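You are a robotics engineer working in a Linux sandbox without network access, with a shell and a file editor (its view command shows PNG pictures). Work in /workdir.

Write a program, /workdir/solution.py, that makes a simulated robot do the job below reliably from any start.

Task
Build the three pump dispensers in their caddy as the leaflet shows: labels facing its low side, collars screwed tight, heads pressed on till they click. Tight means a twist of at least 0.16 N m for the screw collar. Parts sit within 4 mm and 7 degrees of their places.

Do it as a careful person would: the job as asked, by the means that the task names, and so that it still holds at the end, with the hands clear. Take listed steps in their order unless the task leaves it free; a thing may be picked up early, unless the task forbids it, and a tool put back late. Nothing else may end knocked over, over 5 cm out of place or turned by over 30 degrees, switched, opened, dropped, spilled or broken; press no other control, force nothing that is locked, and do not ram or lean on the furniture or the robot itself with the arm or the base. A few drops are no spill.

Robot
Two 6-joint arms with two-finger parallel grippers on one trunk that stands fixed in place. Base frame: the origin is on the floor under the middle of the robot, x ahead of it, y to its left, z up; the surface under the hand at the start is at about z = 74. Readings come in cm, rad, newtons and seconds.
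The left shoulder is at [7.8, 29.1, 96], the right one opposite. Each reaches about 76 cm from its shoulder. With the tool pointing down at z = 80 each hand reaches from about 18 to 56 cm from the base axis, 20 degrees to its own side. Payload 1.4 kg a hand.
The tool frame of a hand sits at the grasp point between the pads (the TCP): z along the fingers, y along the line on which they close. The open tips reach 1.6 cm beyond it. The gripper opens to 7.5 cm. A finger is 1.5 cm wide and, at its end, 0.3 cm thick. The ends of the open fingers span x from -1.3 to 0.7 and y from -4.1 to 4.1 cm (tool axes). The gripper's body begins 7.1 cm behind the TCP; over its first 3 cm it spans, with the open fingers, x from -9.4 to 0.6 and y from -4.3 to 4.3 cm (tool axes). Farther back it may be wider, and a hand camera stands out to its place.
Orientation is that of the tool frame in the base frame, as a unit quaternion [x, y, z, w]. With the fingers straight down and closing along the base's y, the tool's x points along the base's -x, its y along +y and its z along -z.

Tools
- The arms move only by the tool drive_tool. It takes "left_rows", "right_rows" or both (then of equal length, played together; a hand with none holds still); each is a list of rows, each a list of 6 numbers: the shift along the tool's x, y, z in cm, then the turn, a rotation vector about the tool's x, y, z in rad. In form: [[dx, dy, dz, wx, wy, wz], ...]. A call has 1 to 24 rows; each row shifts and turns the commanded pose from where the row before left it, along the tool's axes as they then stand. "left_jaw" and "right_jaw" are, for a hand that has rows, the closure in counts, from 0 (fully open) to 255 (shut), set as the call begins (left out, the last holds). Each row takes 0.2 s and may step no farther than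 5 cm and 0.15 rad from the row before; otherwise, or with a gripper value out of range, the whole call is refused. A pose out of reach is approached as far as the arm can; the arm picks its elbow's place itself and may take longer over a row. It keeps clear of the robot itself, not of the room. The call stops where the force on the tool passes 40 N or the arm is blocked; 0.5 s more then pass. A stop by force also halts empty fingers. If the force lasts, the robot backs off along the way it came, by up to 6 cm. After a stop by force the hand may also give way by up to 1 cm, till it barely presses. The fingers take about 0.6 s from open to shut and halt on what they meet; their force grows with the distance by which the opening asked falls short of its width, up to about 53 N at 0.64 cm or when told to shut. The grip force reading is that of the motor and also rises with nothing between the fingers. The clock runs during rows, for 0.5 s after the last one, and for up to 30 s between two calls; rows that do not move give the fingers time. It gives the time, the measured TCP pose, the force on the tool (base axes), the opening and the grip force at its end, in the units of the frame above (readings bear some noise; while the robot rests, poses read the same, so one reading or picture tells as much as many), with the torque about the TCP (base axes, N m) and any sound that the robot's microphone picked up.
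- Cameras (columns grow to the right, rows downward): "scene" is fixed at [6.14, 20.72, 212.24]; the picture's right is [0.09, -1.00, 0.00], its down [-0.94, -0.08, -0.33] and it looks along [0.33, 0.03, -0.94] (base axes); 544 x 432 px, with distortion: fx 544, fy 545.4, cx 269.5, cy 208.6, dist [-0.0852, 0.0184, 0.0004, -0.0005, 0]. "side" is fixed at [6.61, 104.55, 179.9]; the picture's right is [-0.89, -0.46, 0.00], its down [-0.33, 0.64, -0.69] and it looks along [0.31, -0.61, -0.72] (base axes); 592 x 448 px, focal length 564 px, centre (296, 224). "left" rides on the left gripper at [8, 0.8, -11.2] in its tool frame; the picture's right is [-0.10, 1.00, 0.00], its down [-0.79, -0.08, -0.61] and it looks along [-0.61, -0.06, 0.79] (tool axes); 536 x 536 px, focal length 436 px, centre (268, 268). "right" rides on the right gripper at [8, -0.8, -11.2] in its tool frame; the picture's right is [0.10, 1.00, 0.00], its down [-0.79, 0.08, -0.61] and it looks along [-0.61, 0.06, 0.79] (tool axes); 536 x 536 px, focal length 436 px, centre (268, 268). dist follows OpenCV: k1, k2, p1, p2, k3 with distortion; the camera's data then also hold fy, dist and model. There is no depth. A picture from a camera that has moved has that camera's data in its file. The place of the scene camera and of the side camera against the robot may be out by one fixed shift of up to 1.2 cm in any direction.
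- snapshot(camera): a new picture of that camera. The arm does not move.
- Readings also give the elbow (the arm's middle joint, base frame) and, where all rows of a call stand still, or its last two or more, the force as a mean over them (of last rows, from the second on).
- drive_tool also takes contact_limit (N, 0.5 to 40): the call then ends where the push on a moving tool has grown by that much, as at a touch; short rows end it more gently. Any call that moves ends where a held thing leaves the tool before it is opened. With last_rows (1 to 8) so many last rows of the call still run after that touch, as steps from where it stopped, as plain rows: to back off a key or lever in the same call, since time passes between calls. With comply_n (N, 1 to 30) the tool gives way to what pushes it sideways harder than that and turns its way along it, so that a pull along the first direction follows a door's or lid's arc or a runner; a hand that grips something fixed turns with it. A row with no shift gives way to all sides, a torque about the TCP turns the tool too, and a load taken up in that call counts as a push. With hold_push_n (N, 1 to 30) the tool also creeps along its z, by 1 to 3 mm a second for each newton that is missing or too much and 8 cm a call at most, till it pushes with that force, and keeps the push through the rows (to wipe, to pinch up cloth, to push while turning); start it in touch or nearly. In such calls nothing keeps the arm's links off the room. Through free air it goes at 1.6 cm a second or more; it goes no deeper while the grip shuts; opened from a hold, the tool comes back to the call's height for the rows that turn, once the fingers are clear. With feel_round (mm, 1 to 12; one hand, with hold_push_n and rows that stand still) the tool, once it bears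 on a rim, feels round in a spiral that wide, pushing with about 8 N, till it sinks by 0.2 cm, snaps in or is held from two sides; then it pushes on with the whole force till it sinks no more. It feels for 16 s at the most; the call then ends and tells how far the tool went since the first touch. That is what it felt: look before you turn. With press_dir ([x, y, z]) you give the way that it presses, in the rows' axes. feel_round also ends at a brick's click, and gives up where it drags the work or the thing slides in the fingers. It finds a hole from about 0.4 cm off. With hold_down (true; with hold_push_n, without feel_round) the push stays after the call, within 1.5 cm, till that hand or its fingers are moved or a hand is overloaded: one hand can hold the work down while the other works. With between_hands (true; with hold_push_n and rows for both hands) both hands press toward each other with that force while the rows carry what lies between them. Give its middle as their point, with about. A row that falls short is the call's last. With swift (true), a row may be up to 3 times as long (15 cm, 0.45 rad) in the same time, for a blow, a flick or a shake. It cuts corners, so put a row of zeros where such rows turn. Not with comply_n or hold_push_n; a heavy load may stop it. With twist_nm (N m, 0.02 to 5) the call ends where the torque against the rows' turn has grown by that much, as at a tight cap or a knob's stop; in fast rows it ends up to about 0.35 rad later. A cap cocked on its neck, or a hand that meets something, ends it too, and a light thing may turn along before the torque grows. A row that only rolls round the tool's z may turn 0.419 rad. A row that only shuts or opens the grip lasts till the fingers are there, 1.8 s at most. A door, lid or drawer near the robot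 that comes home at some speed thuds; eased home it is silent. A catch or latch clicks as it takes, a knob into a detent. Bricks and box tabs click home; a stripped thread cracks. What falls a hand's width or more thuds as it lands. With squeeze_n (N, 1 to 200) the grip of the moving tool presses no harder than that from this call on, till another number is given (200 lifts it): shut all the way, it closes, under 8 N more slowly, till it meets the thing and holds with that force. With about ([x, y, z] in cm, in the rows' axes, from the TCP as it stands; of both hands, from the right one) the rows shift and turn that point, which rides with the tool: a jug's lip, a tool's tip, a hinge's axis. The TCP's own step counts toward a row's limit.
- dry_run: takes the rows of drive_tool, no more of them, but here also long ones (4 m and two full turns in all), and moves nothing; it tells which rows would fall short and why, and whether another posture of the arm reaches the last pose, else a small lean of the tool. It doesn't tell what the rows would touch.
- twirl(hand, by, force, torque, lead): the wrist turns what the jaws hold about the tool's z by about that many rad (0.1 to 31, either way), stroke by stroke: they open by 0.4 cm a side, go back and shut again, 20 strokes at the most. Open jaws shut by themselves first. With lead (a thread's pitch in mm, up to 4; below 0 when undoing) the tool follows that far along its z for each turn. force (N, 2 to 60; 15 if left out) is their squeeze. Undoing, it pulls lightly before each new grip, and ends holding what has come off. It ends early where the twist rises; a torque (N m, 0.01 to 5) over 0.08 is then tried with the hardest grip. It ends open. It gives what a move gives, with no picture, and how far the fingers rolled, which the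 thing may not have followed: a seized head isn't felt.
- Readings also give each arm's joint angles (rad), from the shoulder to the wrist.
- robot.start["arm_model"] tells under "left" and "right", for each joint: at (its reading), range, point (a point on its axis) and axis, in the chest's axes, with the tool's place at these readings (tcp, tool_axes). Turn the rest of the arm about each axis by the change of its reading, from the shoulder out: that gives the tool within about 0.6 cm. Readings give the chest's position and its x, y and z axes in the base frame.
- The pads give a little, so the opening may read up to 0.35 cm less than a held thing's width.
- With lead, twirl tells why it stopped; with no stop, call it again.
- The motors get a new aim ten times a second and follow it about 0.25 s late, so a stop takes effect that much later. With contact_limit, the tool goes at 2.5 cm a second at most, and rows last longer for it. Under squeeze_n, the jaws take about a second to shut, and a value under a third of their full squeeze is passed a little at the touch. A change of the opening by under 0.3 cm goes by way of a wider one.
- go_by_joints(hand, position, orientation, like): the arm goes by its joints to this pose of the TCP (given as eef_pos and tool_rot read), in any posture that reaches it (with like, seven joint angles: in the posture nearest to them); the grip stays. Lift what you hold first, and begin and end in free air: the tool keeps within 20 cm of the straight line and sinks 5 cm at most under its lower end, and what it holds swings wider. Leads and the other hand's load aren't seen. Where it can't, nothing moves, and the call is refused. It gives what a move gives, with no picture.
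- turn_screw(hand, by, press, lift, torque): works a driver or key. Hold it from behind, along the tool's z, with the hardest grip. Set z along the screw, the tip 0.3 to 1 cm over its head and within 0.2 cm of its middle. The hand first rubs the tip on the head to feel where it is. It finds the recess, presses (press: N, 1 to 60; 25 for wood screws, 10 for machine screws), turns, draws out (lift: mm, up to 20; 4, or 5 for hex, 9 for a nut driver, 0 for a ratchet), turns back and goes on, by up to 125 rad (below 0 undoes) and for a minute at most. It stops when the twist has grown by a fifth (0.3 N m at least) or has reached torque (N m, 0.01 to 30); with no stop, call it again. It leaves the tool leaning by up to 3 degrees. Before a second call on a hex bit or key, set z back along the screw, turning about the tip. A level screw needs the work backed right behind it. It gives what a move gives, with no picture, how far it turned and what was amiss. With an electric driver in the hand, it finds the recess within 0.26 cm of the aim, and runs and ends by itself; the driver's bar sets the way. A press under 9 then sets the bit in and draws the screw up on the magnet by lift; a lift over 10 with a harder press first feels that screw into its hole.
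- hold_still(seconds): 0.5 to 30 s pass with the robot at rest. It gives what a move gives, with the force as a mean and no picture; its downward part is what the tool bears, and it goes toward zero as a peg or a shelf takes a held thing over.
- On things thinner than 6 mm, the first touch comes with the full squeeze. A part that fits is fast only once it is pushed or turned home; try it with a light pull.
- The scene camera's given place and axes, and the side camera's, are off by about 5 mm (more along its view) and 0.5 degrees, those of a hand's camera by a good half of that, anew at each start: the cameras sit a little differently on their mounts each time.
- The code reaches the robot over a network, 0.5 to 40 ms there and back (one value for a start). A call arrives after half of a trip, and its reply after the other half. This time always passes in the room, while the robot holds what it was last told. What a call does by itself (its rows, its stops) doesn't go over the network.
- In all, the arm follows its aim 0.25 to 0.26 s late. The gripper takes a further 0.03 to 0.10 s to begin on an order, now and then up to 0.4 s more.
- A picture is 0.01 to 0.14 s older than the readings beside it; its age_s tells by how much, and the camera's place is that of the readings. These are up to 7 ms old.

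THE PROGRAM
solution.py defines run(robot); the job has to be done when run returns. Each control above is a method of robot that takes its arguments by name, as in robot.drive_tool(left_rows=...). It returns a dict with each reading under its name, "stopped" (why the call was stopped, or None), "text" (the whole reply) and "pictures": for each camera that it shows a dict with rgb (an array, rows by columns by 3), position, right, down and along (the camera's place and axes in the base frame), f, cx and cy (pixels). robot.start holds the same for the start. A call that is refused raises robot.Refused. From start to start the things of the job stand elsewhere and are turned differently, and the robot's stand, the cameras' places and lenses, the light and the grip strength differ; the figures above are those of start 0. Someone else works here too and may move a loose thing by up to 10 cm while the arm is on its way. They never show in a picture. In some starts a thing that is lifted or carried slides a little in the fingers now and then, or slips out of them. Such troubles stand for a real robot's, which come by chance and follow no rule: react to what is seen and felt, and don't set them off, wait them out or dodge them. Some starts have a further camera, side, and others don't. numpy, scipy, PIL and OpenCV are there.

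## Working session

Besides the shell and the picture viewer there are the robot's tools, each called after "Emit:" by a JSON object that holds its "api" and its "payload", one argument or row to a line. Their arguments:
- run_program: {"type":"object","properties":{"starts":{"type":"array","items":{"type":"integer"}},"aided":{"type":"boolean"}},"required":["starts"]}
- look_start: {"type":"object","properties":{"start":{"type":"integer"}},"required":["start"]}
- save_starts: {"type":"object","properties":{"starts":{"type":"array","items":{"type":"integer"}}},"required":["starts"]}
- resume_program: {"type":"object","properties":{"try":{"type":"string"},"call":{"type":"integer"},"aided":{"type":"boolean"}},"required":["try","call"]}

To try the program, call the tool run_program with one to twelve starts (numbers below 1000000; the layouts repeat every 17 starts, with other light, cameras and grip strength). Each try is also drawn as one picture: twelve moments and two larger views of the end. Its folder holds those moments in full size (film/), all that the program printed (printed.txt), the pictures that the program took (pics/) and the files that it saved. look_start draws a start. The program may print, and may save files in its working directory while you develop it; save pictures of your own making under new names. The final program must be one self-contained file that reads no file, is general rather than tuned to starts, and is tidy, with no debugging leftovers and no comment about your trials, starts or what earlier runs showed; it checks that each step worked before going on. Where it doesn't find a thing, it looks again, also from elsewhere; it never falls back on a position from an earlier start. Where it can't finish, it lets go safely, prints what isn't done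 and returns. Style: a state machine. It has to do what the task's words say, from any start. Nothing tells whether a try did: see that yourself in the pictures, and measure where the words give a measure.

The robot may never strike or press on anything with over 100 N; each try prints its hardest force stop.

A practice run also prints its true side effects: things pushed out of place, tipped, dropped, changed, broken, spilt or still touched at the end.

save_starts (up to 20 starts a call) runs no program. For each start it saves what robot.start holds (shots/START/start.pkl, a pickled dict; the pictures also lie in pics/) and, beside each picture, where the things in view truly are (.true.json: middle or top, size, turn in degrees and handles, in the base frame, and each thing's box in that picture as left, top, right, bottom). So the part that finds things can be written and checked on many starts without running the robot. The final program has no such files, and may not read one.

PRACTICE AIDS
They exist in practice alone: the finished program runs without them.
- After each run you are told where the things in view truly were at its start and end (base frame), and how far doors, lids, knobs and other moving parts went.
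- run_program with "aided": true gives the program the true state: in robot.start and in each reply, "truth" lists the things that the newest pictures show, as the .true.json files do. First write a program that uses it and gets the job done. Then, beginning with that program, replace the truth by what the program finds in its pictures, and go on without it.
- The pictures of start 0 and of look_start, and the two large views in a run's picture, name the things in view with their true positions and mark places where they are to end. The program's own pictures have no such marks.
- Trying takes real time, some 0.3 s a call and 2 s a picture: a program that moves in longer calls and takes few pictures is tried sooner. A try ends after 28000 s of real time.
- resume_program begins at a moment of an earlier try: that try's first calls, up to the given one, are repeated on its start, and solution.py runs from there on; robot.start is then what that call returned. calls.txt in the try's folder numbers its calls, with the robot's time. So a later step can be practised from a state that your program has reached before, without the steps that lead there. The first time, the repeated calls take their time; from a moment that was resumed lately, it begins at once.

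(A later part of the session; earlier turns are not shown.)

```bash
cd /workdir; cat src/p6*.py
```

```text
# ------------------------------------------------------------------------------------ motion

# How far each joint may come to rest from its aim, and how they do so together in a straight arm.
SCATTER = np.array([1.5, 2.5, 5, 4, 1.5, 3]) * 1e-3
STRETCHED = np.array([0, -.02, .04, -.02, 0, 0])
LEVERS = np.array([55., 55, 50, 27, 22, 14])
SUBSETS = np.array(list(itertools.product((0., 1.), repeat=6)))
FAR = 6.
FINGER_BALLS = np.array([
    (.1, .15, 1.2, .35), (0, .3, .3, .5), (-1, .3, .3, .5), (0, .4, -.8, .55), (-1.3, .4, -.8, .6),
    (-2.3, .4, -1.2, .6), (-.2, .7, -2.3, .8), (-1.7, .7, -2.3, .8), (-3.2, .6, -2.6, .8),
    (-.5, 1.1, -4, 1.1), (-2.5, 1.1, -4, 1.1), (-4.6, 1, -4.3, 1.1), (-.8, 1.4, -6, 1.4),
    (-3.2, 1.4, -6, 1.4), (-5.6, 1.4, -6, 1.4), (-8, 1.4, -6.3, 1.4)])
PALM_BALLS = np.array([(x, y, -8.3, 1.9) for x in (-8, -4.4, -.8) for y in (-3, 0, 3)]
                      + [(-4.4, 0, -12, 3.2), (2, 0, -12.3, 1.8), (5.3, 0, -12.3, 1.8),
                         (9, 0, -12, 2.7)])


def shape_balls(shape, T):
    """Rows of centre and radius of balls that roughly fill a shape at T."""
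    balls = []
    for piece in shape.pieces:
        long = piece.half.argmax()
        radius = max(.5, 1.15 * np.delete(piece.half, long).max())
        span = max(0., piece.half[long] - .7 * radius)
        for along in np.linspace(-span, span, 1 + min(5, math.ceil(2 * span / radius))):
            balls.append((*apply(T, piece.middle + along * EYE[long]), radius))
    return np.array(balls)


def hand_balls(opening, loads=()):
    """Balls of the hand and of loads (shape, pose), in the tool's frame."""
    finger = FINGER_BALLS + (0, opening / 2, 0, 0)
    return np.vstack([finger, finger * (1, -1, 1, 1), PALM_BALLS,
                      *(shape_balls(shape, T) for shape, T in loads)])


def within_limits(q, margin=.04):
    return np.all((q > LOWEST + margin) & (q < HIGHEST - margin), -1)


def ball_gaps(centres, radii, others, other_radii):
    """Least gap between two sets of balls, for each posture."""
    squares = ((centres ** 2).sum(-1)[..., :, None] + (others ** 2).sum(-1)[..., None, :]
               - 2 * centres @ np.swapaxes(others, -1, -2))
    return (np.sqrt(abs(squares)) - radii[:, None] - other_radii).min((-1, -2))


class Room:
    """What one arm has to keep clear of."""

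    def __init__(self, arm, ignore=(), other_arm=True):
        self.tool, world = arm.tool, arm.world
        self.blocks = [(piece, inverse(T), apply(T, piece.middle), 1.5 * (thing is world.trunk))
                       for thing in [*world.things, world.trunk]
                       if thing.located and thing.root() is not self.tool and thing not in ignore
                       for T in [thing.T] for piece in thing.shape.blocks]
        self.other = None
        if other_arm:
            hand = hand_balls(arm.other.tool.opening)
            centres, radii = arm.other.tool.balls
            self.other = (np.vstack([centres, apply(arm.other.tool.T, hand[:, :3])]),
                          np.r_[radii, hand[:, 3]])

    def clearance(self, q, hand, table=True):
        """Least gap, up to FAR, for postures (n, 6) and the hand's balls. Below 0: they touch."""
        gaps = np.full(len(q), -FAR)
        valid = within_limits(q, -.02)
        if not valid.any():
            return gaps
        T = self.tool.pose_at(q[valid])
        arm, arm_radii = self.tool.arm_balls(q[valid])
        outer = hand[:, :3] @ np.swapaxes(T[:, :3, :3], 1, 2) + T[:, None, :3, 3]
        centres, radii = np.hstack([arm[:, 2:], outer]), np.r_[arm_radii[2:], hand[:, 3]]
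        points, sizes = centres.reshape(-1, 3), np.tile(radii, len(T))
        free = np.minimum(points[:, 2] - TABLE - sizes if table else sizes + FAR, FAR)
        squares = (points ** 2).sum(1)
        for piece, back, middle, bonus in self.blocks:
            near = np.flatnonzero(squares - 2 * points @ middle + middle @ middle
                                  < (piece.radius + FAR + 4) ** 2)
            if len(near):
                free[near] = np.minimum(free[near], piece.distance(apply(back, points[near]))
                                        - sizes[near] + bonus)
        free = free.reshape(len(T), -1).min(1)
        if self.other:
            free = np.minimum(free, ball_gaps(centres, radii, *self.other) - 1)
        own = ball_gaps(outer, hand[:, 3], arm[:, :11], arm_radii[:11])
        gaps[valid] = np.where(own < 0, np.minimum(own, free), free)
        return gaps


class Route:
    """Searches for a way between two postures by straight legs in the joints' space."""

    def __init__(self, arm, goal, margin, steady):
        self.tool, self.random, self.margin, self.steady = arm.tool, arm.random, margin, steady
        self.room, self.hand = Room(arm), arm.balls()
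        self.ends = np.array([arm.tool.q, goal])
        self.poses = self.tool.pose_at(self.ends)
        self.gaps = self.room.clearance(self.ends, self.hand)

    def allows(self, q):
        """The margin holds everywhere but near the two ends, where the gap may only grow."""
        T = self.tool.pose_at(q)
        away = norm(T[:, None, :3, 3] - self.poses[:, :3, 3], axis=2)
        needed = np.minimum((self.gaps - .2 + .2 * away).min(1), self.margin)
        allowed = self.room.clearance(q, self.hand) >= needed
        if self.steady:
            up = self.poses[:, 2, :3]
            allowed &= (T[:, 2, :3] @ up.T).max(1) > min(.95, up[0] @ up[1])
        return allowed

    def joins(self, a, b):
        shares = np.linspace(0, 1, 3 + int(norm((b - a) * LEVERS) / 1.3))[1:-1, None]
        return self.allows(a + shares * (b - a)).all()

    def stops(self, count):
        """Free postures on the way, the shortest detours first."""
        random, (start, goal) = self.random, self.ends
        shares = np.clip(random.uniform(-.3, 1.3, (count, 1)), 0, 1)
        sizes = random.uniform(.1, 1, (count, 1))
        middles = start + shares * (goal - start)
        T = self.tool.pose_at(middles)
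        T[:, :3, 3] += sizes * (random.normal(0, 10, (count, 3)) + 18 * UP)
        q = np.vstack([self.tool.joints_for(T), middles + sizes * random.normal(0, .5, (count, 6))])
        q = q[within_limits(q)]
        q = q[self.allows(q)]
        return q[np.argsort(norm((q[:, None] - self.ends) * LEVERS, axis=2).sum(1))]

    def find(self):
        start, goal = self.ends
        if self.joins(start, goal):
            return [goal]
        outward, inward = [], []
        stops = self.stops(400)
        for q in [*stops[:90:3], *stops[90::8]]:
            first, last = self.joins(start, q), self.joins(q, goal)
            if first and last:
                return [q, goal]
            outward += [q] * bool(first)
            inward += [q] * bool(last)
        pairs = list(itertools.product(outward, inward))
        for k in self.random.permutation(len(pairs))[:120]:
            if self.joins(*pairs[k]):
                return [*pairs[k], goal]
        raise Setback('found no free way for the %s arm' % self.tool.side)


class Arm:
    """Drives one hand. It keeps the commanded posture and learns how far the joints trail it."""

    def __init__(self, world, side):
        self.world, self.side, self.tool = world, side, world.tools[side]
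        self.random = np.random.default_rng(0)
        self.other = self.reply = None
        self.sounds = ''
        self.aim, self.adrift = read_joints(world.robot.start, side), False
        self.trail = np.c_[np.zeros(6), FRICTION]
        self.trail_doubt = np.tile(np.diag([.004, .003]) ** 2, (6, 1, 1))

    @property
    def load(self):
        return next((t for t in self.world.things if t.located and t.parent is self.tool), None)

    @property
    def force(self):
        return np.array(self.reply[self.side + '_force'])

    def balls(self):
        loads = [(self.load.shape, self.load.local())] if self.load else []
        return hand_balls(self.tool.opening, loads)

    def view_from(self, q):
        picture, camera = self.world.robot.start['pictures'][self.side], self.world.cameras[self.side]
        return View(picture, self.tool.pose_at(q) @ camera.local())

    def read(self, reply):
        self.reply, q = reply, read_joints(reply, self.side)
        self.tool.update(q, self.aim - q, reply[self.side + '_opening'])

    def command(self, aims, **options):
        """Plays commanded postures, one to a row. Gives the reason if the robot stopped."""
        steps = []
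        for aim in aims:
            before = steps[-1] if steps else self.aim
            distance, angle = gap(*forward(self.tool.sign, np.array([before, aim])))
            count = 1 + int(max(distance / 4.5, angle / .135))
            steps += [before + (aim - before) * (k + 1) / count for k in range(count)]
        for first in range(0, len(steps), 24):
            part = np.clip([self.aim, *steps[first:first + 24]], LOWEST + .003, HIGHEST - .003)
            T = forward(self.tool.sign, np.vstack([self.aim, part[1:]]))
            moves = inverse(T[:-1]) @ T[1:]
            rows = np.c_[moves[:, :3, 3], rotvec(moves[:, :3, :3])]
            reply = self.world.robot.drive_tool(**{self.side + '_rows': rows.tolist()}, **options)
            self.aim = read_joints(reply, self.side) if reply['stopped'] else part[-1]
            self.read(reply)
            self.other.read(reply)
            self.sounds += str(reply.get('heard') or '')
            self.adrift |= bool(reply['stopped'])
            load = self.load
            if load and self.tool.opening < .6:
                self.world.lose(load)
                raise Slip('the %s slipped out of the %s hand' % (load.kind, self.side))
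            if reply['stopped']:
                return reply['stopped']
        return None

    def lead(self, path):
        """Commands for a path, each joint ahead by as much as it trails, and the ways they go."""
        last, aims, ways = self.tool.q, [self.aim], np.zeros(6)
        for q in path:
            moving = abs(q - last) > 6e-4
            ways, last = np.where(moving, np.sign(q - last), ways), np.where(moving, q, last)
            aims.append(np.where(moving, q + self.trail[:, 0] + ways * self.trail[:, 1], aims[-1]))
        return aims[1:] + aims[-1:], ways

    def follow(self, path):
        """Goes along postures through free air."""
        start = self.tool.q
        for _ in range(3):
            aims, ways = self.lead(path)
            stopped = self.command(aims)
            if not stopped:
                return self.learn(ways, norm(self.tool.q - start))
            if norm(self.force) > 8:
                break
            path = path[norm((np.array(path) - self.tool.q) * LEVERS, axis=1).argmin():]
        raise Setback('the %s arm was stopped: %s' % (self.side, stopped))

    def work(self, path, **options):
        """Goes along postures in touch with something."""
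        return self.command(self.lead(path)[0], **options)

    def learn(self, ways, travel):
        """Kalman filter for each joint's sag and friction, from how far it trailed in free air."""
        lag = self.aim - self.tool.q
        self.trail_doubt += np.diag([.001 + .003 * min(travel, 1), .0003]) ** 2
        for j in np.flatnonzero(ways):
            row, doubt = np.array([1, ways[j]]), self.trail_doubt[j]
            gain = doubt @ row / (row @ doubt @ row + SCATTER[j] ** 2)
            self.trail[j] += gain * np.clip(lag[j] - row @ self.trail[j], -.012, .012)
            doubt -= np.outer(gain, row @ doubt)
        if (abs(lag) > 2 * FRICTION + .04).any() and norm(self.force) > 12:
            self.relax()
            raise Setback('the %s arm is held back' % self.side)

    def relax(self):
        """Takes the load off the joints."""
        self.command([self.tool.q + self.trail[:, 0]])

    def jaws(self, opening, squeeze=200):
        counts = np.interp(opening, (0, .99, 2.19, 4., 5.7, 7.5), (255, 220, 180, 120, 60, 0))
        self.command([self.aim] * 2, **{self.side + '_jaw': int(counts)}, squeeze_n=squeeze)

    def regain(self):
        """After a stop the commanded pose isn't known: this sets it anew. Needs free air."""
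        aim = np.clip(self.tool.q + self.trail[:, 0], LOWEST + .01, HIGHEST - .01)
        T = forward(self.tool.sign, aim)
        reply = self.world.robot.go_by_joints(
            hand=self.side, position=T[:3, 3].tolist(),
            orientation=Rotation.from_matrix(T[:3, :3]).as_quat().tolist(),
            like=np.insert(aim, 2, 0).tolist())
        self.aim, self.adrift = aim, False
        self.read(reply)

    def travel(self, goal, margin=2.):
        """Goes round all obstacles to a posture."""
        if self.adrift:
            self.regain()
        stops = Route(self, goal, margin + 2 * self.tool.doubt(), bool(self.load)).find()
        path = []
        for a, b in zip([self.tool.q, *stops], stops):
            count = 1 + int(norm((b - a) * LEVERS) / (3.5 if self.load else 5.))
            shares = np.linspace(0, 1, count + 1)[1:]
            path += [a + share * (b - a) for share in (shares + np.sin(shares * math.pi / 2) ** 2) / 2]
        self.follow(path)

    def postures(self, poses):
        q = self.tool.joints_for(poses)
        if not within_limits(q, .003).all():
            raise Setback('a pose is out of reach of the %s arm' % self.side)
        return q

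    def line(self, goal, step):
        """Postures along the straight way to a pose."""
        start = self.tool.T
        distance, angle = gap(start, goal)
        shares = np.linspace(0, 1, 2 + int(max(distance, 25 * angle) / step))[1:]
        return self.postures(np.array([blend(start, goal, share) for share in shares]))

    def glide(self, goal, step=1.5):
        self.follow(self.line(goal, step))

    def step_toward(self, goal, point, slack):
        """The move of some joints that should leave the least error, and the error as it is now.

        point is in the tool's frame. slack holds the errors that count as 1: its shifts and turns.
        """
        T = self.tool.T
        error = np.r_[apply(goal, point) - apply(T, point), rotvec(goal[:3, :3] @ T[:3, :3].T)]
        error, J = error / slack, self.tool.twists(apply(T, point)) / slack[:, None]
        A = J * SUBSETS[:, None]
        moves = np.linalg.solve(np.swapaxes(A, 1, 2) @ A + 20 * np.eye(6), (error @ A)[..., None])
        left = ((error - (A @ moves)[..., 0]) ** 2).sum(1) + ((A * SCATTER) ** 2).sum((1, 2))
        left += ((A @ STRETCHED * ramp(self.tool.q[2], 1., .5)) ** 2).sum(1)
        return moves[1 + left[1:].argmin(), :, 0], norm(error)

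    def settle(self, goal, point, slack, tries=7):
        """Creeps up on a pose. Gives the error that is left, as a multiple of the slack."""
        for attempt in range(tries + 1):
            move, error = self.step_toward(goal, point, slack)
            if error < 1 + .08 * attempt or attempt == tries:
                return error
            self.follow([self.tool.q + share * move for share in (.6, 1)])

    def strain(self, point, push):
        """By how much the joints give way when that point pushes down."""
        return -push * self.tool.twists(point)[2] / 100 / STIFFNESS
```

```bash
cd /workdir; cat src/p7*.py
```

```text
# ------------------------------------------------------------------------------------- plans

class Part(NamedTuple):
    """How a kind of part is held and fitted. Heights are along its own axis."""
    floor: float    # the fingertips stay above this height
    width: float    # width between the fingers
    squeeze: float
    seat: float     # height of its place above the bottom of the bottle
    entry: float    # height above its place at which it may first touch
    snug: float     # height above its place from which it has hardly any play


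PARTS = {
    **{colour: Part(10.55, 2.42, 45, 0., 3.2, 0.) for colour in COLOURS},
    'seal': Part(.68, 2.42, 40, 11.4, .85, .85),
    'pump': Part(.45, 1.49, 45, 12.65, 11.2, 3.2),
    'collar': Part(.5, 3.18, 35, 11.6, 5.05, 1.45),
    'head': Part(.45, 2.4, 45, 15.4, 1.3, 1.3),
}
HEADINGS, TILTS = np.meshgrid(np.radians(np.arange(0, 360, 10)), np.radians(np.arange(-180, 180, 5)),
                              indexing='ij')
WIDE, NARROW, HOVER = 2.4, 1.6, 2.5
REST = np.array([-2.1, -.05, 1.4, 1.3, 1.57, 0])


class Place(NamedTuple):
    """Where a part is to be put: a pose on the caddy or a bottle, or on the table (no anchor)."""
    anchor: Thing
    local: np.ndarray
    entry: float

    @property
    def T(self):
        return self.anchor.T @ self.local if self.anchor else self.local


class Plan(NamedTuple):
    """One carry or drag of a part. grip is the pose of the tool in the frame of the part."""
    cost: float
    arm: Arm = None
    part: Thing = None
    grip: np.ndarray = None
    place: Place = None


def cheapest(plans):
    return min([Plan(math.inf), *plans], key=lambda plan: plan.cost)


def grips(kind, headings, tilts):
    """Poses of the tool in the frame of a part."""
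    R = tool_axes(headings, tilts)
    tip = .55 * abs(np.cos(tilts)) + .56 * abs(np.sin(tilts))
    height = np.where(abs(tilts) < 2.2, PARTS[kind].floor + tip, SHAPES[kind].height - .45 - tip)
    return pose(R, np.multiply.outer(height, UP) - R @ PAD)


def raised(T, height):
    return shift(height * UP) @ T


def withdrawn(T):
    """The pose from which the hand comes to a grip, and to which it leaves."""
    return raised(T, 1.5) @ shift((0, 0, -4))


def lift_of(part):
    """The rise that frees a part from where it rests."""
    return PARTS[part.kind].entry + 1.3 if isinstance(part.parent, Thing) else HOVER


def awkwardness(room, poses, opening, allowed=True, margin=.8):
    """Cost of each column of tool poses: infinite if one of them is out of reach or not free."""
    hand = hand_balls(opening)
    hand[:, 3] -= ramp(hand[:, 2], -4, -1)
    cost = np.where(allowed & (poses[0][..., 2, 2] < .2), 0., np.inf)
    for T in poses:
        rows = np.isfinite(cost)
        q = room.tool.joints_for(T[rows])
        gaps = room.clearance(q, hand)
        cramped = ramp(np.minimum(q - LOWEST, HIGHEST - q), .35, 0)
        here = (cramped ** 2).sum(1) + 3 * ramp(q[:, 2], .9, .3) ** 2 + 2 * ramp(gaps, 2.5, .1) ** 2
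        free = (gaps > margin) & within_limits(q, .06)
        cost[rows] = np.where(free, np.maximum(cost[rows], here), np.inf)
    return cost


def grip_costs(arm, part, T, lift, spare, ignore, allowed=True):
    """Cost of each heading and tilt for a part at T, with room to come, go and lift it."""
    T = T @ grips(part.kind, HEADINGS, TILTS)
    slant, beside = abs(T[..., 2, 1]), abs(np.sin(HEADINGS)) if part.kind == 'head' else 1.
    cost = awkwardness(Room(arm, ignore, False), [T, withdrawn(T), raised(T, lift)],
                       PARTS[part.kind].width + spare, allowed & (slant < .5) & (beside > .6))
    return cost + 3 * slant + (1 - beside) / 2


def pick_costs(arm, part):
    """Cost of each grip on a part where it is. One that is in a hand keeps the grip it has."""
    if not isinstance(part.parent, Tool):
        misgiving = part.failures * arm.random.uniform(1, 3, HEADINGS.shape)
        return grip_costs(arm, part, part.T, lift_of(part), WIDE, []) + misgiving
    likeness = np.einsum('htij,ji->ht', tool_axes(HEADINGS, TILTS), part.local()[:3, :3])
    return np.where((likeness == likeness.max()) & (part.parent is arm.tool), 0., np.inf)


def place_costs(arm, part, place, allowed=True):
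    """Cost of each grip for putting a part in a place."""
    cost = grip_costs(arm, part, place.T, place.entry + HOVER, NARROW, [part], allowed)
    return cost + 3 * (TILTS - .1) ** 2 if place.anchor else cost


def best_carry(arm, part, picks, place, places):
    """The cheapest grip that serves at the start and at the place, in any turn that looks alike."""
    count = len(HEADINGS)
    turns = [0] if part.kind == 'head' else [0, count // 2] if part.kind in COLOURS else range(count)
    costs = np.array([picks + np.roll(places, -k, 0) for k in turns])
    k, *grip = np.unravel_index(costs.argmin(), costs.shape)
    return Plan(costs.min(), arm, part, grips(part.kind, HEADINGS[tuple(grip)], TILTS[tuple(grip)]),
                place._replace(local=place.local @ standing((0, 0, 0), HEADINGS[turns[k], 0])))


def table_spots(world, step, border):
    """A grid of points on the table, up to a border round all places where something has stood."""
    known = np.array(world.footprints + [(35, -10), (35, 40), (45, 10)] * (border > 0))
    x, y = grid(np.arange(-20, 90, step), np.arange(-100, 110, step))
    planes = ConvexHull(known).equations
    spots = np.c_[x, y, 0 * x + TABLE][(np.c_[x, y, 0 * x + 1] @ planes.T).max(1) < border]
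    return spots[np.min([norm(spots - base_of(sign), axis=1) for sign in SIDES.values()], 0) < 84]


def room_round(world, points, ignore):
    """Distance from points to the nearest thing."""
    return np.min([piece.distance(apply(inverse(thing.T), points))
                   for thing in [*world.things, world.trunk] if thing.located and thing is not ignore
                   for piece in thing.shape.blocks], 0)


def relay_places(world, part, goal):
    """Poses on free spots of the table where a part can wait for a better grip."""
    spots, shape = table_spots(world, 2., 0), part.shape
    free = room_round(world, spots + 1.5 * UP, part) - shape.radius
    reach = np.array([norm((spots - base_of(sign))[:, :2], axis=1) for sign in SIDES.values()])
    detour = norm(spots - part.p, axis=1) + norm(spots - goal.T[:3, 3], axis=1)
    merit = np.minimum(free, 9) - abs(reach - 38).min(0) / 4 - detour / 25 - 1e3 * (free < 2.5)
    chosen = []
    for shared in (0, 1) * 3:
        k = (merit - shared * reach.max(0) / 2).argmax()
        chosen += [spots[k]] * bool(merit[k] > -500)
        merit = merit - 1e3 * (norm(spots - spots[k], axis=1) < 9)
    lying = part.kind == 'pump' or part.T[2, 2] < -.5
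    falls = [fall for fall in shape.falls if fall[2, 2] > -.5] if lying else [EYE]
    yaws = np.arange(0, 2 * math.pi if lying or shape.period else .1, math.pi / 6)
    return [Place(None, shape.resting(spot, yaw, fall), .5)
            for spot in chosen for fall in falls for yaw in yaws]


def plan_relay(arms, part, picks, goal, places):
    """Puts a part down so that it can be fitted from there, or else so that it leans less."""
    plans = []
    for place in relay_places(arms[0].world, part, goal):
        carry = cheapest(best_carry(arm, part, picks[arm], place,
                                    place_costs(arm, part, place, np.isfinite(picks[arm]).any(0)))
                         for arm in arms if np.isfinite(picks[arm]).any())
        if carry.arm:
            onward = cheapest(
                best_carry(arm, part, grip_costs(arm, part, place.T, HOVER, WIDE, [part],
                                                 np.isfinite(places[arm]).any(0)), goal, places[arm])
                for arm in arms if np.isfinite(places[arm]).any()).cost
            if place.T[2, 2] > part.T[2, 2] + .3 or isinstance(part.parent, Tool):
                onward = min(onward, 20)
            plans.append(carry._replace(cost=carry.cost + onward + 3))
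    return cheapest(plans)


@contextlib.contextmanager
def filled(caddy):
    """Lets the caddy take up the room that it will need when the dispensers are built."""
    empty, caddy.shape = caddy.shape, FULL_CADDY
    try:
        yield
    finally:
        caddy.shape = empty


def plan_aside(arms, part):
    """Takes a part to a spot where it's easy to get at, even when the caddy is full."""
    world, picks = arms[0].world, {arm: pick_costs(arm, part) for arm in arms}
    with filled(world.one('caddy')):
        return cheapest(best_carry(arm, part, picks[arm], place,
                                   place_costs(arm, part, place, np.isfinite(picks[arm]).any(0)))
                        for place in relay_places(world, part, world.one('caddy'))
                        for arm in arms if np.isfinite(picks[arm]).any())


def plan_rescue(arms, part):
    """Brings a part forward that would be hard to get at behind the full caddy."""
    now = min(pick_costs(arm, part).min() for arm in arms)
    with filled(arms[0].world.one('caddy')):
        later = min(pick_costs(arm, part).min() for arm in arms)
    return plan_aside(arms, part) if later > max(now + 1, 3) else Plan(math.inf)


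def drag_poses(part):
    """Poses in which the flank of the shut fingers lies on a part's top edge, and its normals.

    The fingers reach over the part and bear on its far edge, so that it can't tip.
    """
    top = apply(part.T, part.shape.middle * (1, 0, 1))
    top[2] = apply(part.T, part.shape.points)[:, 2].max()
    R = tool_axes(*grid(np.arange(0, 6.28, .09), np.arange(.14, 1.3, .05), np.arange(-2.2, 2.3, .1)))
    lower = np.c_[np.ones(len(R)), -np.sign(R[:, 2, 1]), np.ones(len(R))]
    normals = (R @ (lower * (0, .985, .17))[..., None])[..., 0]
    edge = top - normals * (1, 1, 0) / norm(normals[:, :2], axis=1)[:, None] * PARTS[part.kind].width / 2
    usable = (normals[:, 2] < -.1) & (normals[:, 2] > -.97)
    return pose(R, edge - (R @ (lower * FLANK)[..., None])[..., 0])[usable], normals[usable]


def drag_moves(arms, part):
    """The free straight ways of a part over the table, and the cost of gripping it at their ends.

    Where no hand could, the cost tells how far the end is from a better one.
    """
    moves = [length * way for way in turn(2, np.arange(0, 6.2, .2))[..., 0] for length in (5, 7, 9, 12)]
    moves = np.array([move for move in moves if part.shape.radius + .5 < room_round(
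        arms[0].world, part.middle + np.linspace(.3, 1.1, 8)[:, None] * move, part).min()])
    costs = [min(grip_costs(arm, part, shift(move) @ part.T, HOVER, WIDE, [part]).min() for arm in arms)
             for move in moves]
    return [(move, np.min(costs + 2 * norm(moves - move, axis=1))) for move in moves]


def plan_drag(arms, part):
    """Draws a part that no hand can grip along the table toward where one can.

    A flank that lies flat has some leeway to pull askew, unless the part tips as easily as a seal.
    """
    (starts, normals), moves, plans = drag_poses(part), drag_moves(arms, part), []
    ways = normals * (1, 1, 0) / norm(normals[:, :2], axis=1)[:, None]
    leeway = .07 + .25 * ramp(normals[:, 2], -.6, -.85) * (part.kind != 'seal')
    unsure = 2 * (ways * starts[:, :3, 0]).sum(1) ** 2 + 2 * ramp(normals[:, 2], -.5, -.1)
    for arm in arms:
        room = Room(arm, [part], False)
        costs = awkwardness(room, [starts, raised(starts, 2), raised(starts, 4)], 0, margin=.15)
        costs += unsure + part.failures * arm.random.uniform(0, 1, len(costs))
        for move, onward in moves:
            askew = (1 - ways @ move / norm(move)) / leeway
            total = np.where(askew < 1, costs + 2 * askew, np.inf)
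            rows = np.argsort(total)[:min(150, np.isfinite(total).sum())]
            if len(rows):
                poses = [shift(share * move) @ starts[rows] for share in (1, .75, .5, .25)]
                total = total[rows] + awkwardness(room, [*poses, raised(poses[0], 4)], 0, margin=.15)
                plans.append(Plan(total.min() + onward + norm(move) / 8, arm, part,
                                  inverse(part.T) @ starts[rows[total.argmin()]],
                                  Place(None, shift(move) @ part.T, 0.)))
    return cheapest(plans)


class Strokes(NamedTuple):
    """The tilt of the hand that screws a collar, and the headings between which it can turn."""
    cost: float
    arm: Arm
    tilt: float
    first: float
    last: float


def plan_strokes(arm, collar):
    """The longest free sweep of a hand round a collar, clockwise from its first heading."""
    T = standing(collar.p) @ grips('collar', HEADINGS, TILTS)
    costs = awkwardness(Room(arm, [collar], False), [T, raised(T, -.6)], PARTS['collar'].width + NARROW,
                        abs(TILTS) < 1.3)
    leaves = np.isfinite(awkwardness(Room(arm, [collar], False), [withdrawn(T)],
                                     PARTS['collar'].width + NARROW, np.isfinite(costs)))
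    best, total, step = Strokes(math.inf, arm, 0., 0., 0.), np.where(leaves, costs, np.inf), HEADINGS[1, 0]
    for count in range(1, 16):
        total = total + np.roll(np.where(leaves, costs, np.inf), count, 0)
        here = total / (count + 1) + 3 * (TILTS - .2) ** 2 + 4 / (count * step)
        k = np.unravel_index(here.argmin(), here.shape)
        if here[k] < best.cost:
            best = Strokes(here[k], arm, TILTS[k], HEADINGS[k], HEADINGS[k] - count * step)
    return best


def viewpoints(arm, room, target, distance, near):
    """Free postures from which the arm's camera shows a point, with their costs."""
    tool, camera = arm.tool, arm.world.cameras[arm.side].local()
    outward = math.atan2(*(target - base_of(tool.sign))[1::-1])
    turns, tilts, ranges = grid(np.arange(-1.8, 1.9, .3), np.arange(-.7, 1.2, .2),
                                distance * np.array([1, 1.25, 1.6, 2.1]))
    R = tool_axes(outward + turns, tilts)
    rays = R @ camera[:3, :3] @ [0, -.24, .97]
    eyes = target - ranges[:, None] * rays
    q = tool.joints_for(pose(R, eyes - R @ camera[:3, 3]))
    cost = (ranges / distance + 2 * ramp(rays[:, 2], -.75, -.2)
            + norm((q - tool.q if near is None else 4 * (q - near)) * LEVERS, axis=1) / 150)
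    free = room.clearance(q, arm.balls()) > min(3 + 2 * tool.doubt(), FAR - .1)
    free &= (rays[:, 2] < -.15) & within_limits(q, .12)
    return q[free], rays[free], cost[free]


def best_view(arm, points, distance, thing=None, near=None):
    """Cost and posture of the arm's best view of some points, unlike earlier views of that thing.

    The other arm is taken to make way, unless it holds the thing.
    """
    world, best, target = arm.world, (np.inf, None), points.mean(0)
    holder = [arm.other.tool] if thing and thing is arm.other.load else []
    bodies = [body for body in world.bodies(world.cameras[arm.side])
              if body.root() in holder or not isinstance(body.root(), Tool)]
    postures, rays, costs = viewpoints(arm, Room(arm, (), bool(holder)), target, distance, near)
    costs = costs + 2 * bool(arm.load)
    for eye in thing.viewpoints if thing else ():
        costs = costs + 2 * ramp(rays @ (target - eye) / norm(target - eye), .8, 1)
    if thing and thing.ambiguous:
        costs = costs + ramp(rays[:, 2], -.85, -.97)
    for k in np.argsort(costs)[:60]:
        if costs[k] > best[0]:
            break
        view = arm.view_from(postures[k])
        scenery = Scenery(view, bodies, holder, world.belief.x)
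        best = min(best, (costs[k] + 5 * scenery.hides(points, None, thing).mean(), postures[k]),
                   key=lambda offer: offer[0])
    return best
```

```bash
cd /workdir; sed -n 1,330p src/p8*.py
```

```text
# -------------------------------------------------------------------------------------- task

LET_GO, SEATED = spread(.15, .15, .02, .04), spread(.05, .03, .004, .02)
PITCH, THREAD, FREE_RUN = .3, .6, 11.7
SNUG, TIGHT = .09, .27
PATIENCE = 16


class Job:
    """One part of the leaflet's list and the pocket that it belongs to."""

    def __init__(self, kind, pocket):
        self.kind, self.pocket, self.spec = kind, pocket, PARTS[kind]
        self.part, self.done, self.attempts, self.misfits = None, False, 0, 0
        self.puzzling, self.turned, self.idle_twists, self.snug_at = False, 0., [], None

    def __str__(self):
        bottle = COLOURS[self.pocket] + ' bottle'
        return bottle if self.kind in COLOURS else '%s of the %s' % (self.kind, bottle)


class Builder:
    """The state machine. Each state is a method that gives the next one."""

    def __init__(self, robot):
        self.world = world = World(robot)
        self.arms = [Arm(world, side) for side in SIDES]
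        for arm, other in zip(self.arms, self.arms[::-1]):
            arm.other = other
            arm.read(robot.start)
        self.caddy = world.one('caddy')
        self.jobs = [Job(kind or colour, pocket) for kind in (None, 'seal', 'pump', 'collar', 'head')
                     for pocket, colour in enumerate(COLOURS)]
        self.job = self.plan = self.strokes = self.heading = self.way_out = self.unsearched = None
        self.state, self.setbacks = self.begin, 0

    def step(self):
        try:
            self.state = self.state()
        except (Setback, self.world.robot.Refused, ValueError, ArithmeticError) as setback:
            print('%s: %s' % (self.job or 'start', setback))
            self.setbacks += 1
            if self.setbacks == 4 * PATIENCE:
                for job in self.jobs:
                    job.attempts = 2 * PATIENCE
            self.state = self.slipped if isinstance(setback, Slip) else self.recover
            if self.setbacks >= 5 * PATIENCE:
                self.state = None

    # ---- looking

    def rest(self, arm):
        if norm(arm.tool.q - REST) > .2:
            arm.travel(REST)

    def overview(self):
        """Looks through the fixed cameras."""
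        for name in self.world.cameras:
            if name not in SIDES:
                self.world.look(name, seek=not all(thing.located for thing in self.world.things))

    def view(self, points, distance, thing=None):
        """Looks at some points with the hand that sees them best. Gives the study, if any."""
        (_, q), arm = min(((best_view(arm, points, distance, thing), arm) for arm in self.arms),
                          key=lambda offer: offer[0][0])
        if q is None:
            return None
        if thing:
            thing.viewpoints.append(arm.view_from(q).p)
        if Room(arm).clearance(q[None], arm.balls())[0] < FAR - .1:
            self.rest(arm.other)
        try:
            arm.travel(q)
        except Setback:
            self.rest(arm.other)
            arm.travel(q)
        return self.world.look(arm.side, seek=not all(t.located for t in self.world.things))

    def examine(self, thing):
        """Looks at a thing from new sides until it is clear how it stands, or that it's gone."""
        misses = 0
        for _ in range(5):
            points = apply(thing.T, thing.shape.points[::1 + len(thing.shape.points) // 40])
            study = self.view(points, 24 + thing.shape.radius, thing)
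            if study and thing in study.clear and not thing.ambiguous:
                return
            misses += bool(study and thing in study.missing)
            if misses == 2:
                self.world.lose(thing)
            if not thing.located:
                break
        raise Setback('got no clear view of the %s' % thing.kind)

    def has_moved(self, arm, thing):
        """Looks with a hand's camera. Tells if a thing isn't where it was."""
        before = thing.T
        study = self.world.look(arm.side)
        distance, angle = gap(before, thing.T)
        return thing in study.missing or not thing.located or distance > 2 or angle > .4

    def loose_parts(self):
        return [t for t in self.world.all(self.job.kind) if t.located and not t.fitted]

    def begin(self):
        pictures = self.world.robot.start['pictures']
        for name in sorted(pictures):
            self.world.look(name, pictures[name], seek=name not in SIDES)
        return self.survey

    def survey(self):
        for arm in self.arms:
            self.rest(arm)
        self.overview()
        for thing in (self.caddy, self.world.one('rack'), *map(self.world.one, COLOURS)):
            if thing.located and (thing.ambiguous or thing.kind == 'rack'):
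                self.examine(thing)
        return self.choose

    def search(self):
        """Goes over the table with the hands' cameras, from where the thing was last known."""
        world = self.world
        if self.caddy.located and self.loose_parts():
            self.unsearched = None
            return self.choose
        if self.unsearched is None:
            lost = [t for t in world.all(self.job.kind) if not t.located and t.p.any()]
            hint = lost[0].p if lost else (40, 10, TABLE)
            spots = table_spots(world, 5., 16)
            self.unsearched = spots[np.argsort(norm((spots - hint)[:, :2], axis=1))]
            world.tumbled.update([self.job.kind] * bool(self.job.attempts > 1))
        spots = self.unsearched
        if not len(spots):
            self.unsearched, self.job.attempts = None, self.job.attempts + PATIENCE // 3
            raise Setback('found nothing to go on with')
        self.unsearched = spots[1:]
        study = self.view(spots[norm(spots - spots[0], axis=1) < 9] + UP, 30)
        if study:
            seen = ~study.scenery(study.bodies).hides(spots + UP, None)
            seen &= study.view.inside(study.view.project(spots), 30) & (study.view.depth(spots) < 60)
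            self.unsearched = spots[~seen & (norm(spots - spots[0], axis=1) > 6)]
        return self.search

    # ---- planning

    def pending(self):
        """The first job that is still to do, unless an earlier one of its bottle has failed."""
        failed = {job.pocket for job in self.jobs if not job.done and job.attempts >= PATIENCE}
        return next((job for job in self.jobs if not job.done and job.pocket not in failed), None)

    def goal(self, kind):
        """Where a part of this kind belongs in the pocket of the job."""
        pocket, spec = self.job.pocket, PARTS[kind]
        if kind in COLOURS:
            return Place(self.caddy, shift((POCKETS[pocket], 0, CADDY_FLOOR)), spec.entry)
        bottle = self.world.one(COLOURS[pocket])
        yaw = yaw_of(self.caddy.T) - yaw_of(bottle.T)
        return Place(bottle, standing(spec.seat * UP, yaw), spec.entry)

    def misplacement(self, part):
        """A part's pose in the frame of its place, in the nearest turn that looks alike."""
        error = inverse(self.goal(part.kind).T) @ part.T
        period = {'head': 2 * math.pi}.get(part.kind, math.pi if part.kind in COLOURS else 1e-6)
        return error @ standing((0, 0, 0), wrap(yaw_of(error), period) - yaw_of(error))

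    def sits(self, part):
        error = self.misplacement(part)
        return (not part.doubted and not isinstance(part.parent, Tool) and norm(error[:2, 3]) < .33
                and abs(error[2, 3]) < .35 and lean_of(error) < .1 and abs(yaw_of(error)) < .085)

    def choose(self):
        held = next((arm.load for arm in self.arms if arm.load), None)
        if held and held.fitted and self.job.attempts < PATIENCE + 3:
            self.job.attempts += 1
            return self.align
        self.job = job = self.pending()
        if held and not (job and job.kind == held.kind):
            return self.put_aside
        if not job:
            return self.finish
        job.attempts += 1
        if job.part:
            return self.take_collar
        if not held:
            self.overview()
        parts = [held] if held else self.loose_parts()
        if not self.caddy.located or not parts:
            return self.search
        unclear = [t for t in (self.caddy, *parts) if t is not held and (t.ambiguous or t.doubted)]
        if unclear:
            self.examine(unclear[0])
            return self.choose
        for part in parts:
            if job.kind != 'head' and self.sits(part):
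                return self.accept(part)
        self.plan = self.best_plan(parts)
        if not self.plan.arm:
            raise Setback('no hand can take it')
        return self.align if held else self.approach

    def best_plan(self, parts):
        """Fits a part directly if that is easy enough, else by way of the table, else drags it.

        Before a bottle goes in, it sees to the parts that it would shut in.
        """
        arms, job, goal = self.arms, self.job, self.goal(self.job.kind)
        if job.kind in COLOURS and job.attempts < PATIENCE // 2 and not parts[0].parent:
            plan = cheapest(plan_rescue(arms, t) for t in self.world.things
                            if t.located and t.kind in ('seal', 'collar', 'head'))
            if plan.arm:
                return plan
        places = {arm: place_costs(arm, parts[0], goal) for arm in arms}
        picks = {part: {arm: pick_costs(arm, part) for arm in arms} for part in parts}
        plan = cheapest(best_carry(arm, part, picks[part][arm], goal, places[arm])
                        for arm in arms for part in parts)
        if isinstance(parts[0].parent, Tool) and job.misfits % 6 == 5:
            plan = plan._replace(cost=plan.cost + 30)
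        if plan.cost > 7:
            plan = cheapest([plan, *(plan_relay(arms, part, picks[part], goal, places) for part in parts)])
        if not plan.arm:
            plan = cheapest(plan_drag(arms, part) for part in parts if not part.parent)
        return plan

    def put_aside(self):
        part = next(arm.load for arm in self.arms if arm.load)
        self.plan = plan_aside(self.arms, part)
        if not self.plan.arm:
            raise Setback('found no place to put the %s down' % part.kind)
        return self.align

    # ---- fetching

    def reach(self, arm, part, hover, opening):
        """Brings a hand to a pose near a part. Tells if the part is still there."""
        self.rest(arm.other)
        arm.jaws(opening)
        arm.travel(arm.postures(hover))
        part.loosen(spread(.05, 0, 0, .01))
        return not self.has_moved(arm, part)

    def close_in(self, arm, part, grip):
        """Lines the open hand up with a grip by sight, and moves onto it."""
        near = grip @ shift((0, 0, -1.5))
        self.way_out = arm, withdrawn(part.T @ grip)
        arm.glide(part.T @ near)
        arm.settle(part.T @ near, PAD, spread(.3, .5, .03, .05), 2)
        if self.has_moved(arm, part):
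            raise Setback('the %s is no longer where it was' % part.kind)
        arm.glide(part.T @ grip, .7)
        arm.settle(part.T @ grip, PAD, spread(.15, .14, .025, .05), 5)

    def pinch(self, arm, part):
        spec = PARTS[part.kind]
        arm.jaws(0, spec.squeeze)
        if not .6 * spec.width < arm.tool.opening < spec.width + .6:
            part.doubted = True
            raise Setback('the fingers did not close on the %s' % part.kind)

    def approach(self):
        _, arm, part, grip, place = self.plan
        if place.entry == 0:
            return self.drag if self.reach(arm, part, raised(part.T @ grip, 4), 0) else self.choose
        there = self.reach(arm, part, withdrawn(part.T @ grip), PARTS[part.kind].width + WIDE)
        return self.grasp if there else self.choose

    def grasp(self):
        _, arm, part, grip, _ = self.plan
        tool, lift = arm.tool, lift_of(part)
        if part.kind == 'seal' and part.parent:
            grip = raised(grip, .3)
        part.failures += 1
        self.close_in(arm, part, grip)
        self.pinch(arm, part)
        self.world.take(part, tool, grip)
        part.failures -= 1
        self.leave(arm, raised(tool.T, lift))
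        self.world.look(arm.side)
        return self.align

    def drag(self):
        _, arm, part, grip, place = self.plan
        tool, before, move = arm.tool, part.p, place.T[:3, 3] - part.p
        self.way_out = arm, raised(part.T @ grip, 4)
        part.failures += 1
        for height, slack in ((2, .4), (1, .2)):
            arm.glide(raised(part.T @ grip, height))
            arm.settle(raised(part.T @ grip, height), PAD, spread(slack, .4, .06, .1), 3)
            if self.has_moved(arm, part):
                raise Setback('the %s is no longer where it was' % part.kind)
        start = part.T @ grip
        pull = arm.postures(shift(np.linspace(0, 1, 18)[:, None] * move) @ start)
        arm.work([*arm.line(start, .4), *(pull + arm.strain(apply(start, PAD), 2))])
        part.put(None, shift((apply(tool.T, PAD) - apply(start, PAD)) * (1, 1, 0)) @ part.T, ON_TABLE)
        self.world.tumbled.add(part.kind)
        self.leave(arm, raised(tool.T, 4))
        self.world.look(arm.side)
        part.failures -= int(norm(part.p - before) > 2.5)
        return self.choose

    def leave(self, arm, way_out):
        self.way_out = arm, way_out
        arm.glide(way_out, 1.2)
        self.way_out = None

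    # ---- fitting

    @property
    def spec(self):
        return PARTS[self.plan.part.kind]

    @property
    def foot(self):
        """The lowest point of the part's axis, in the frame of the hand that holds it."""
        return apply(self.plan.part.local(), self.plan.part.shape.bottom * UP)

    def carried_to(self, height):
        """The tool's pose that puts the part in the hand at a height over its place."""
        return raised(self.plan.place.T, height) @ inverse(self.plan.part.local())

    def offset(self):
        """How far the foot of the part is beside its place, and how far above it."""
        part, place = self.plan.part, self.plan.place
        error = apply(part.T, part.shape.bottom * UP) - apply(place.T, part.shape.bottom * UP)
        return norm(error[:2]), error[2]

    def guess(self, play):
        """A shift to another side after each misfit, in case the sight is out by about the play."""
        angle = 2.4 * self.job.misfits
        return shift(play * (self.job.misfits > 1) * np.array([math.cos(angle), math.sin(angle), 0]))
```

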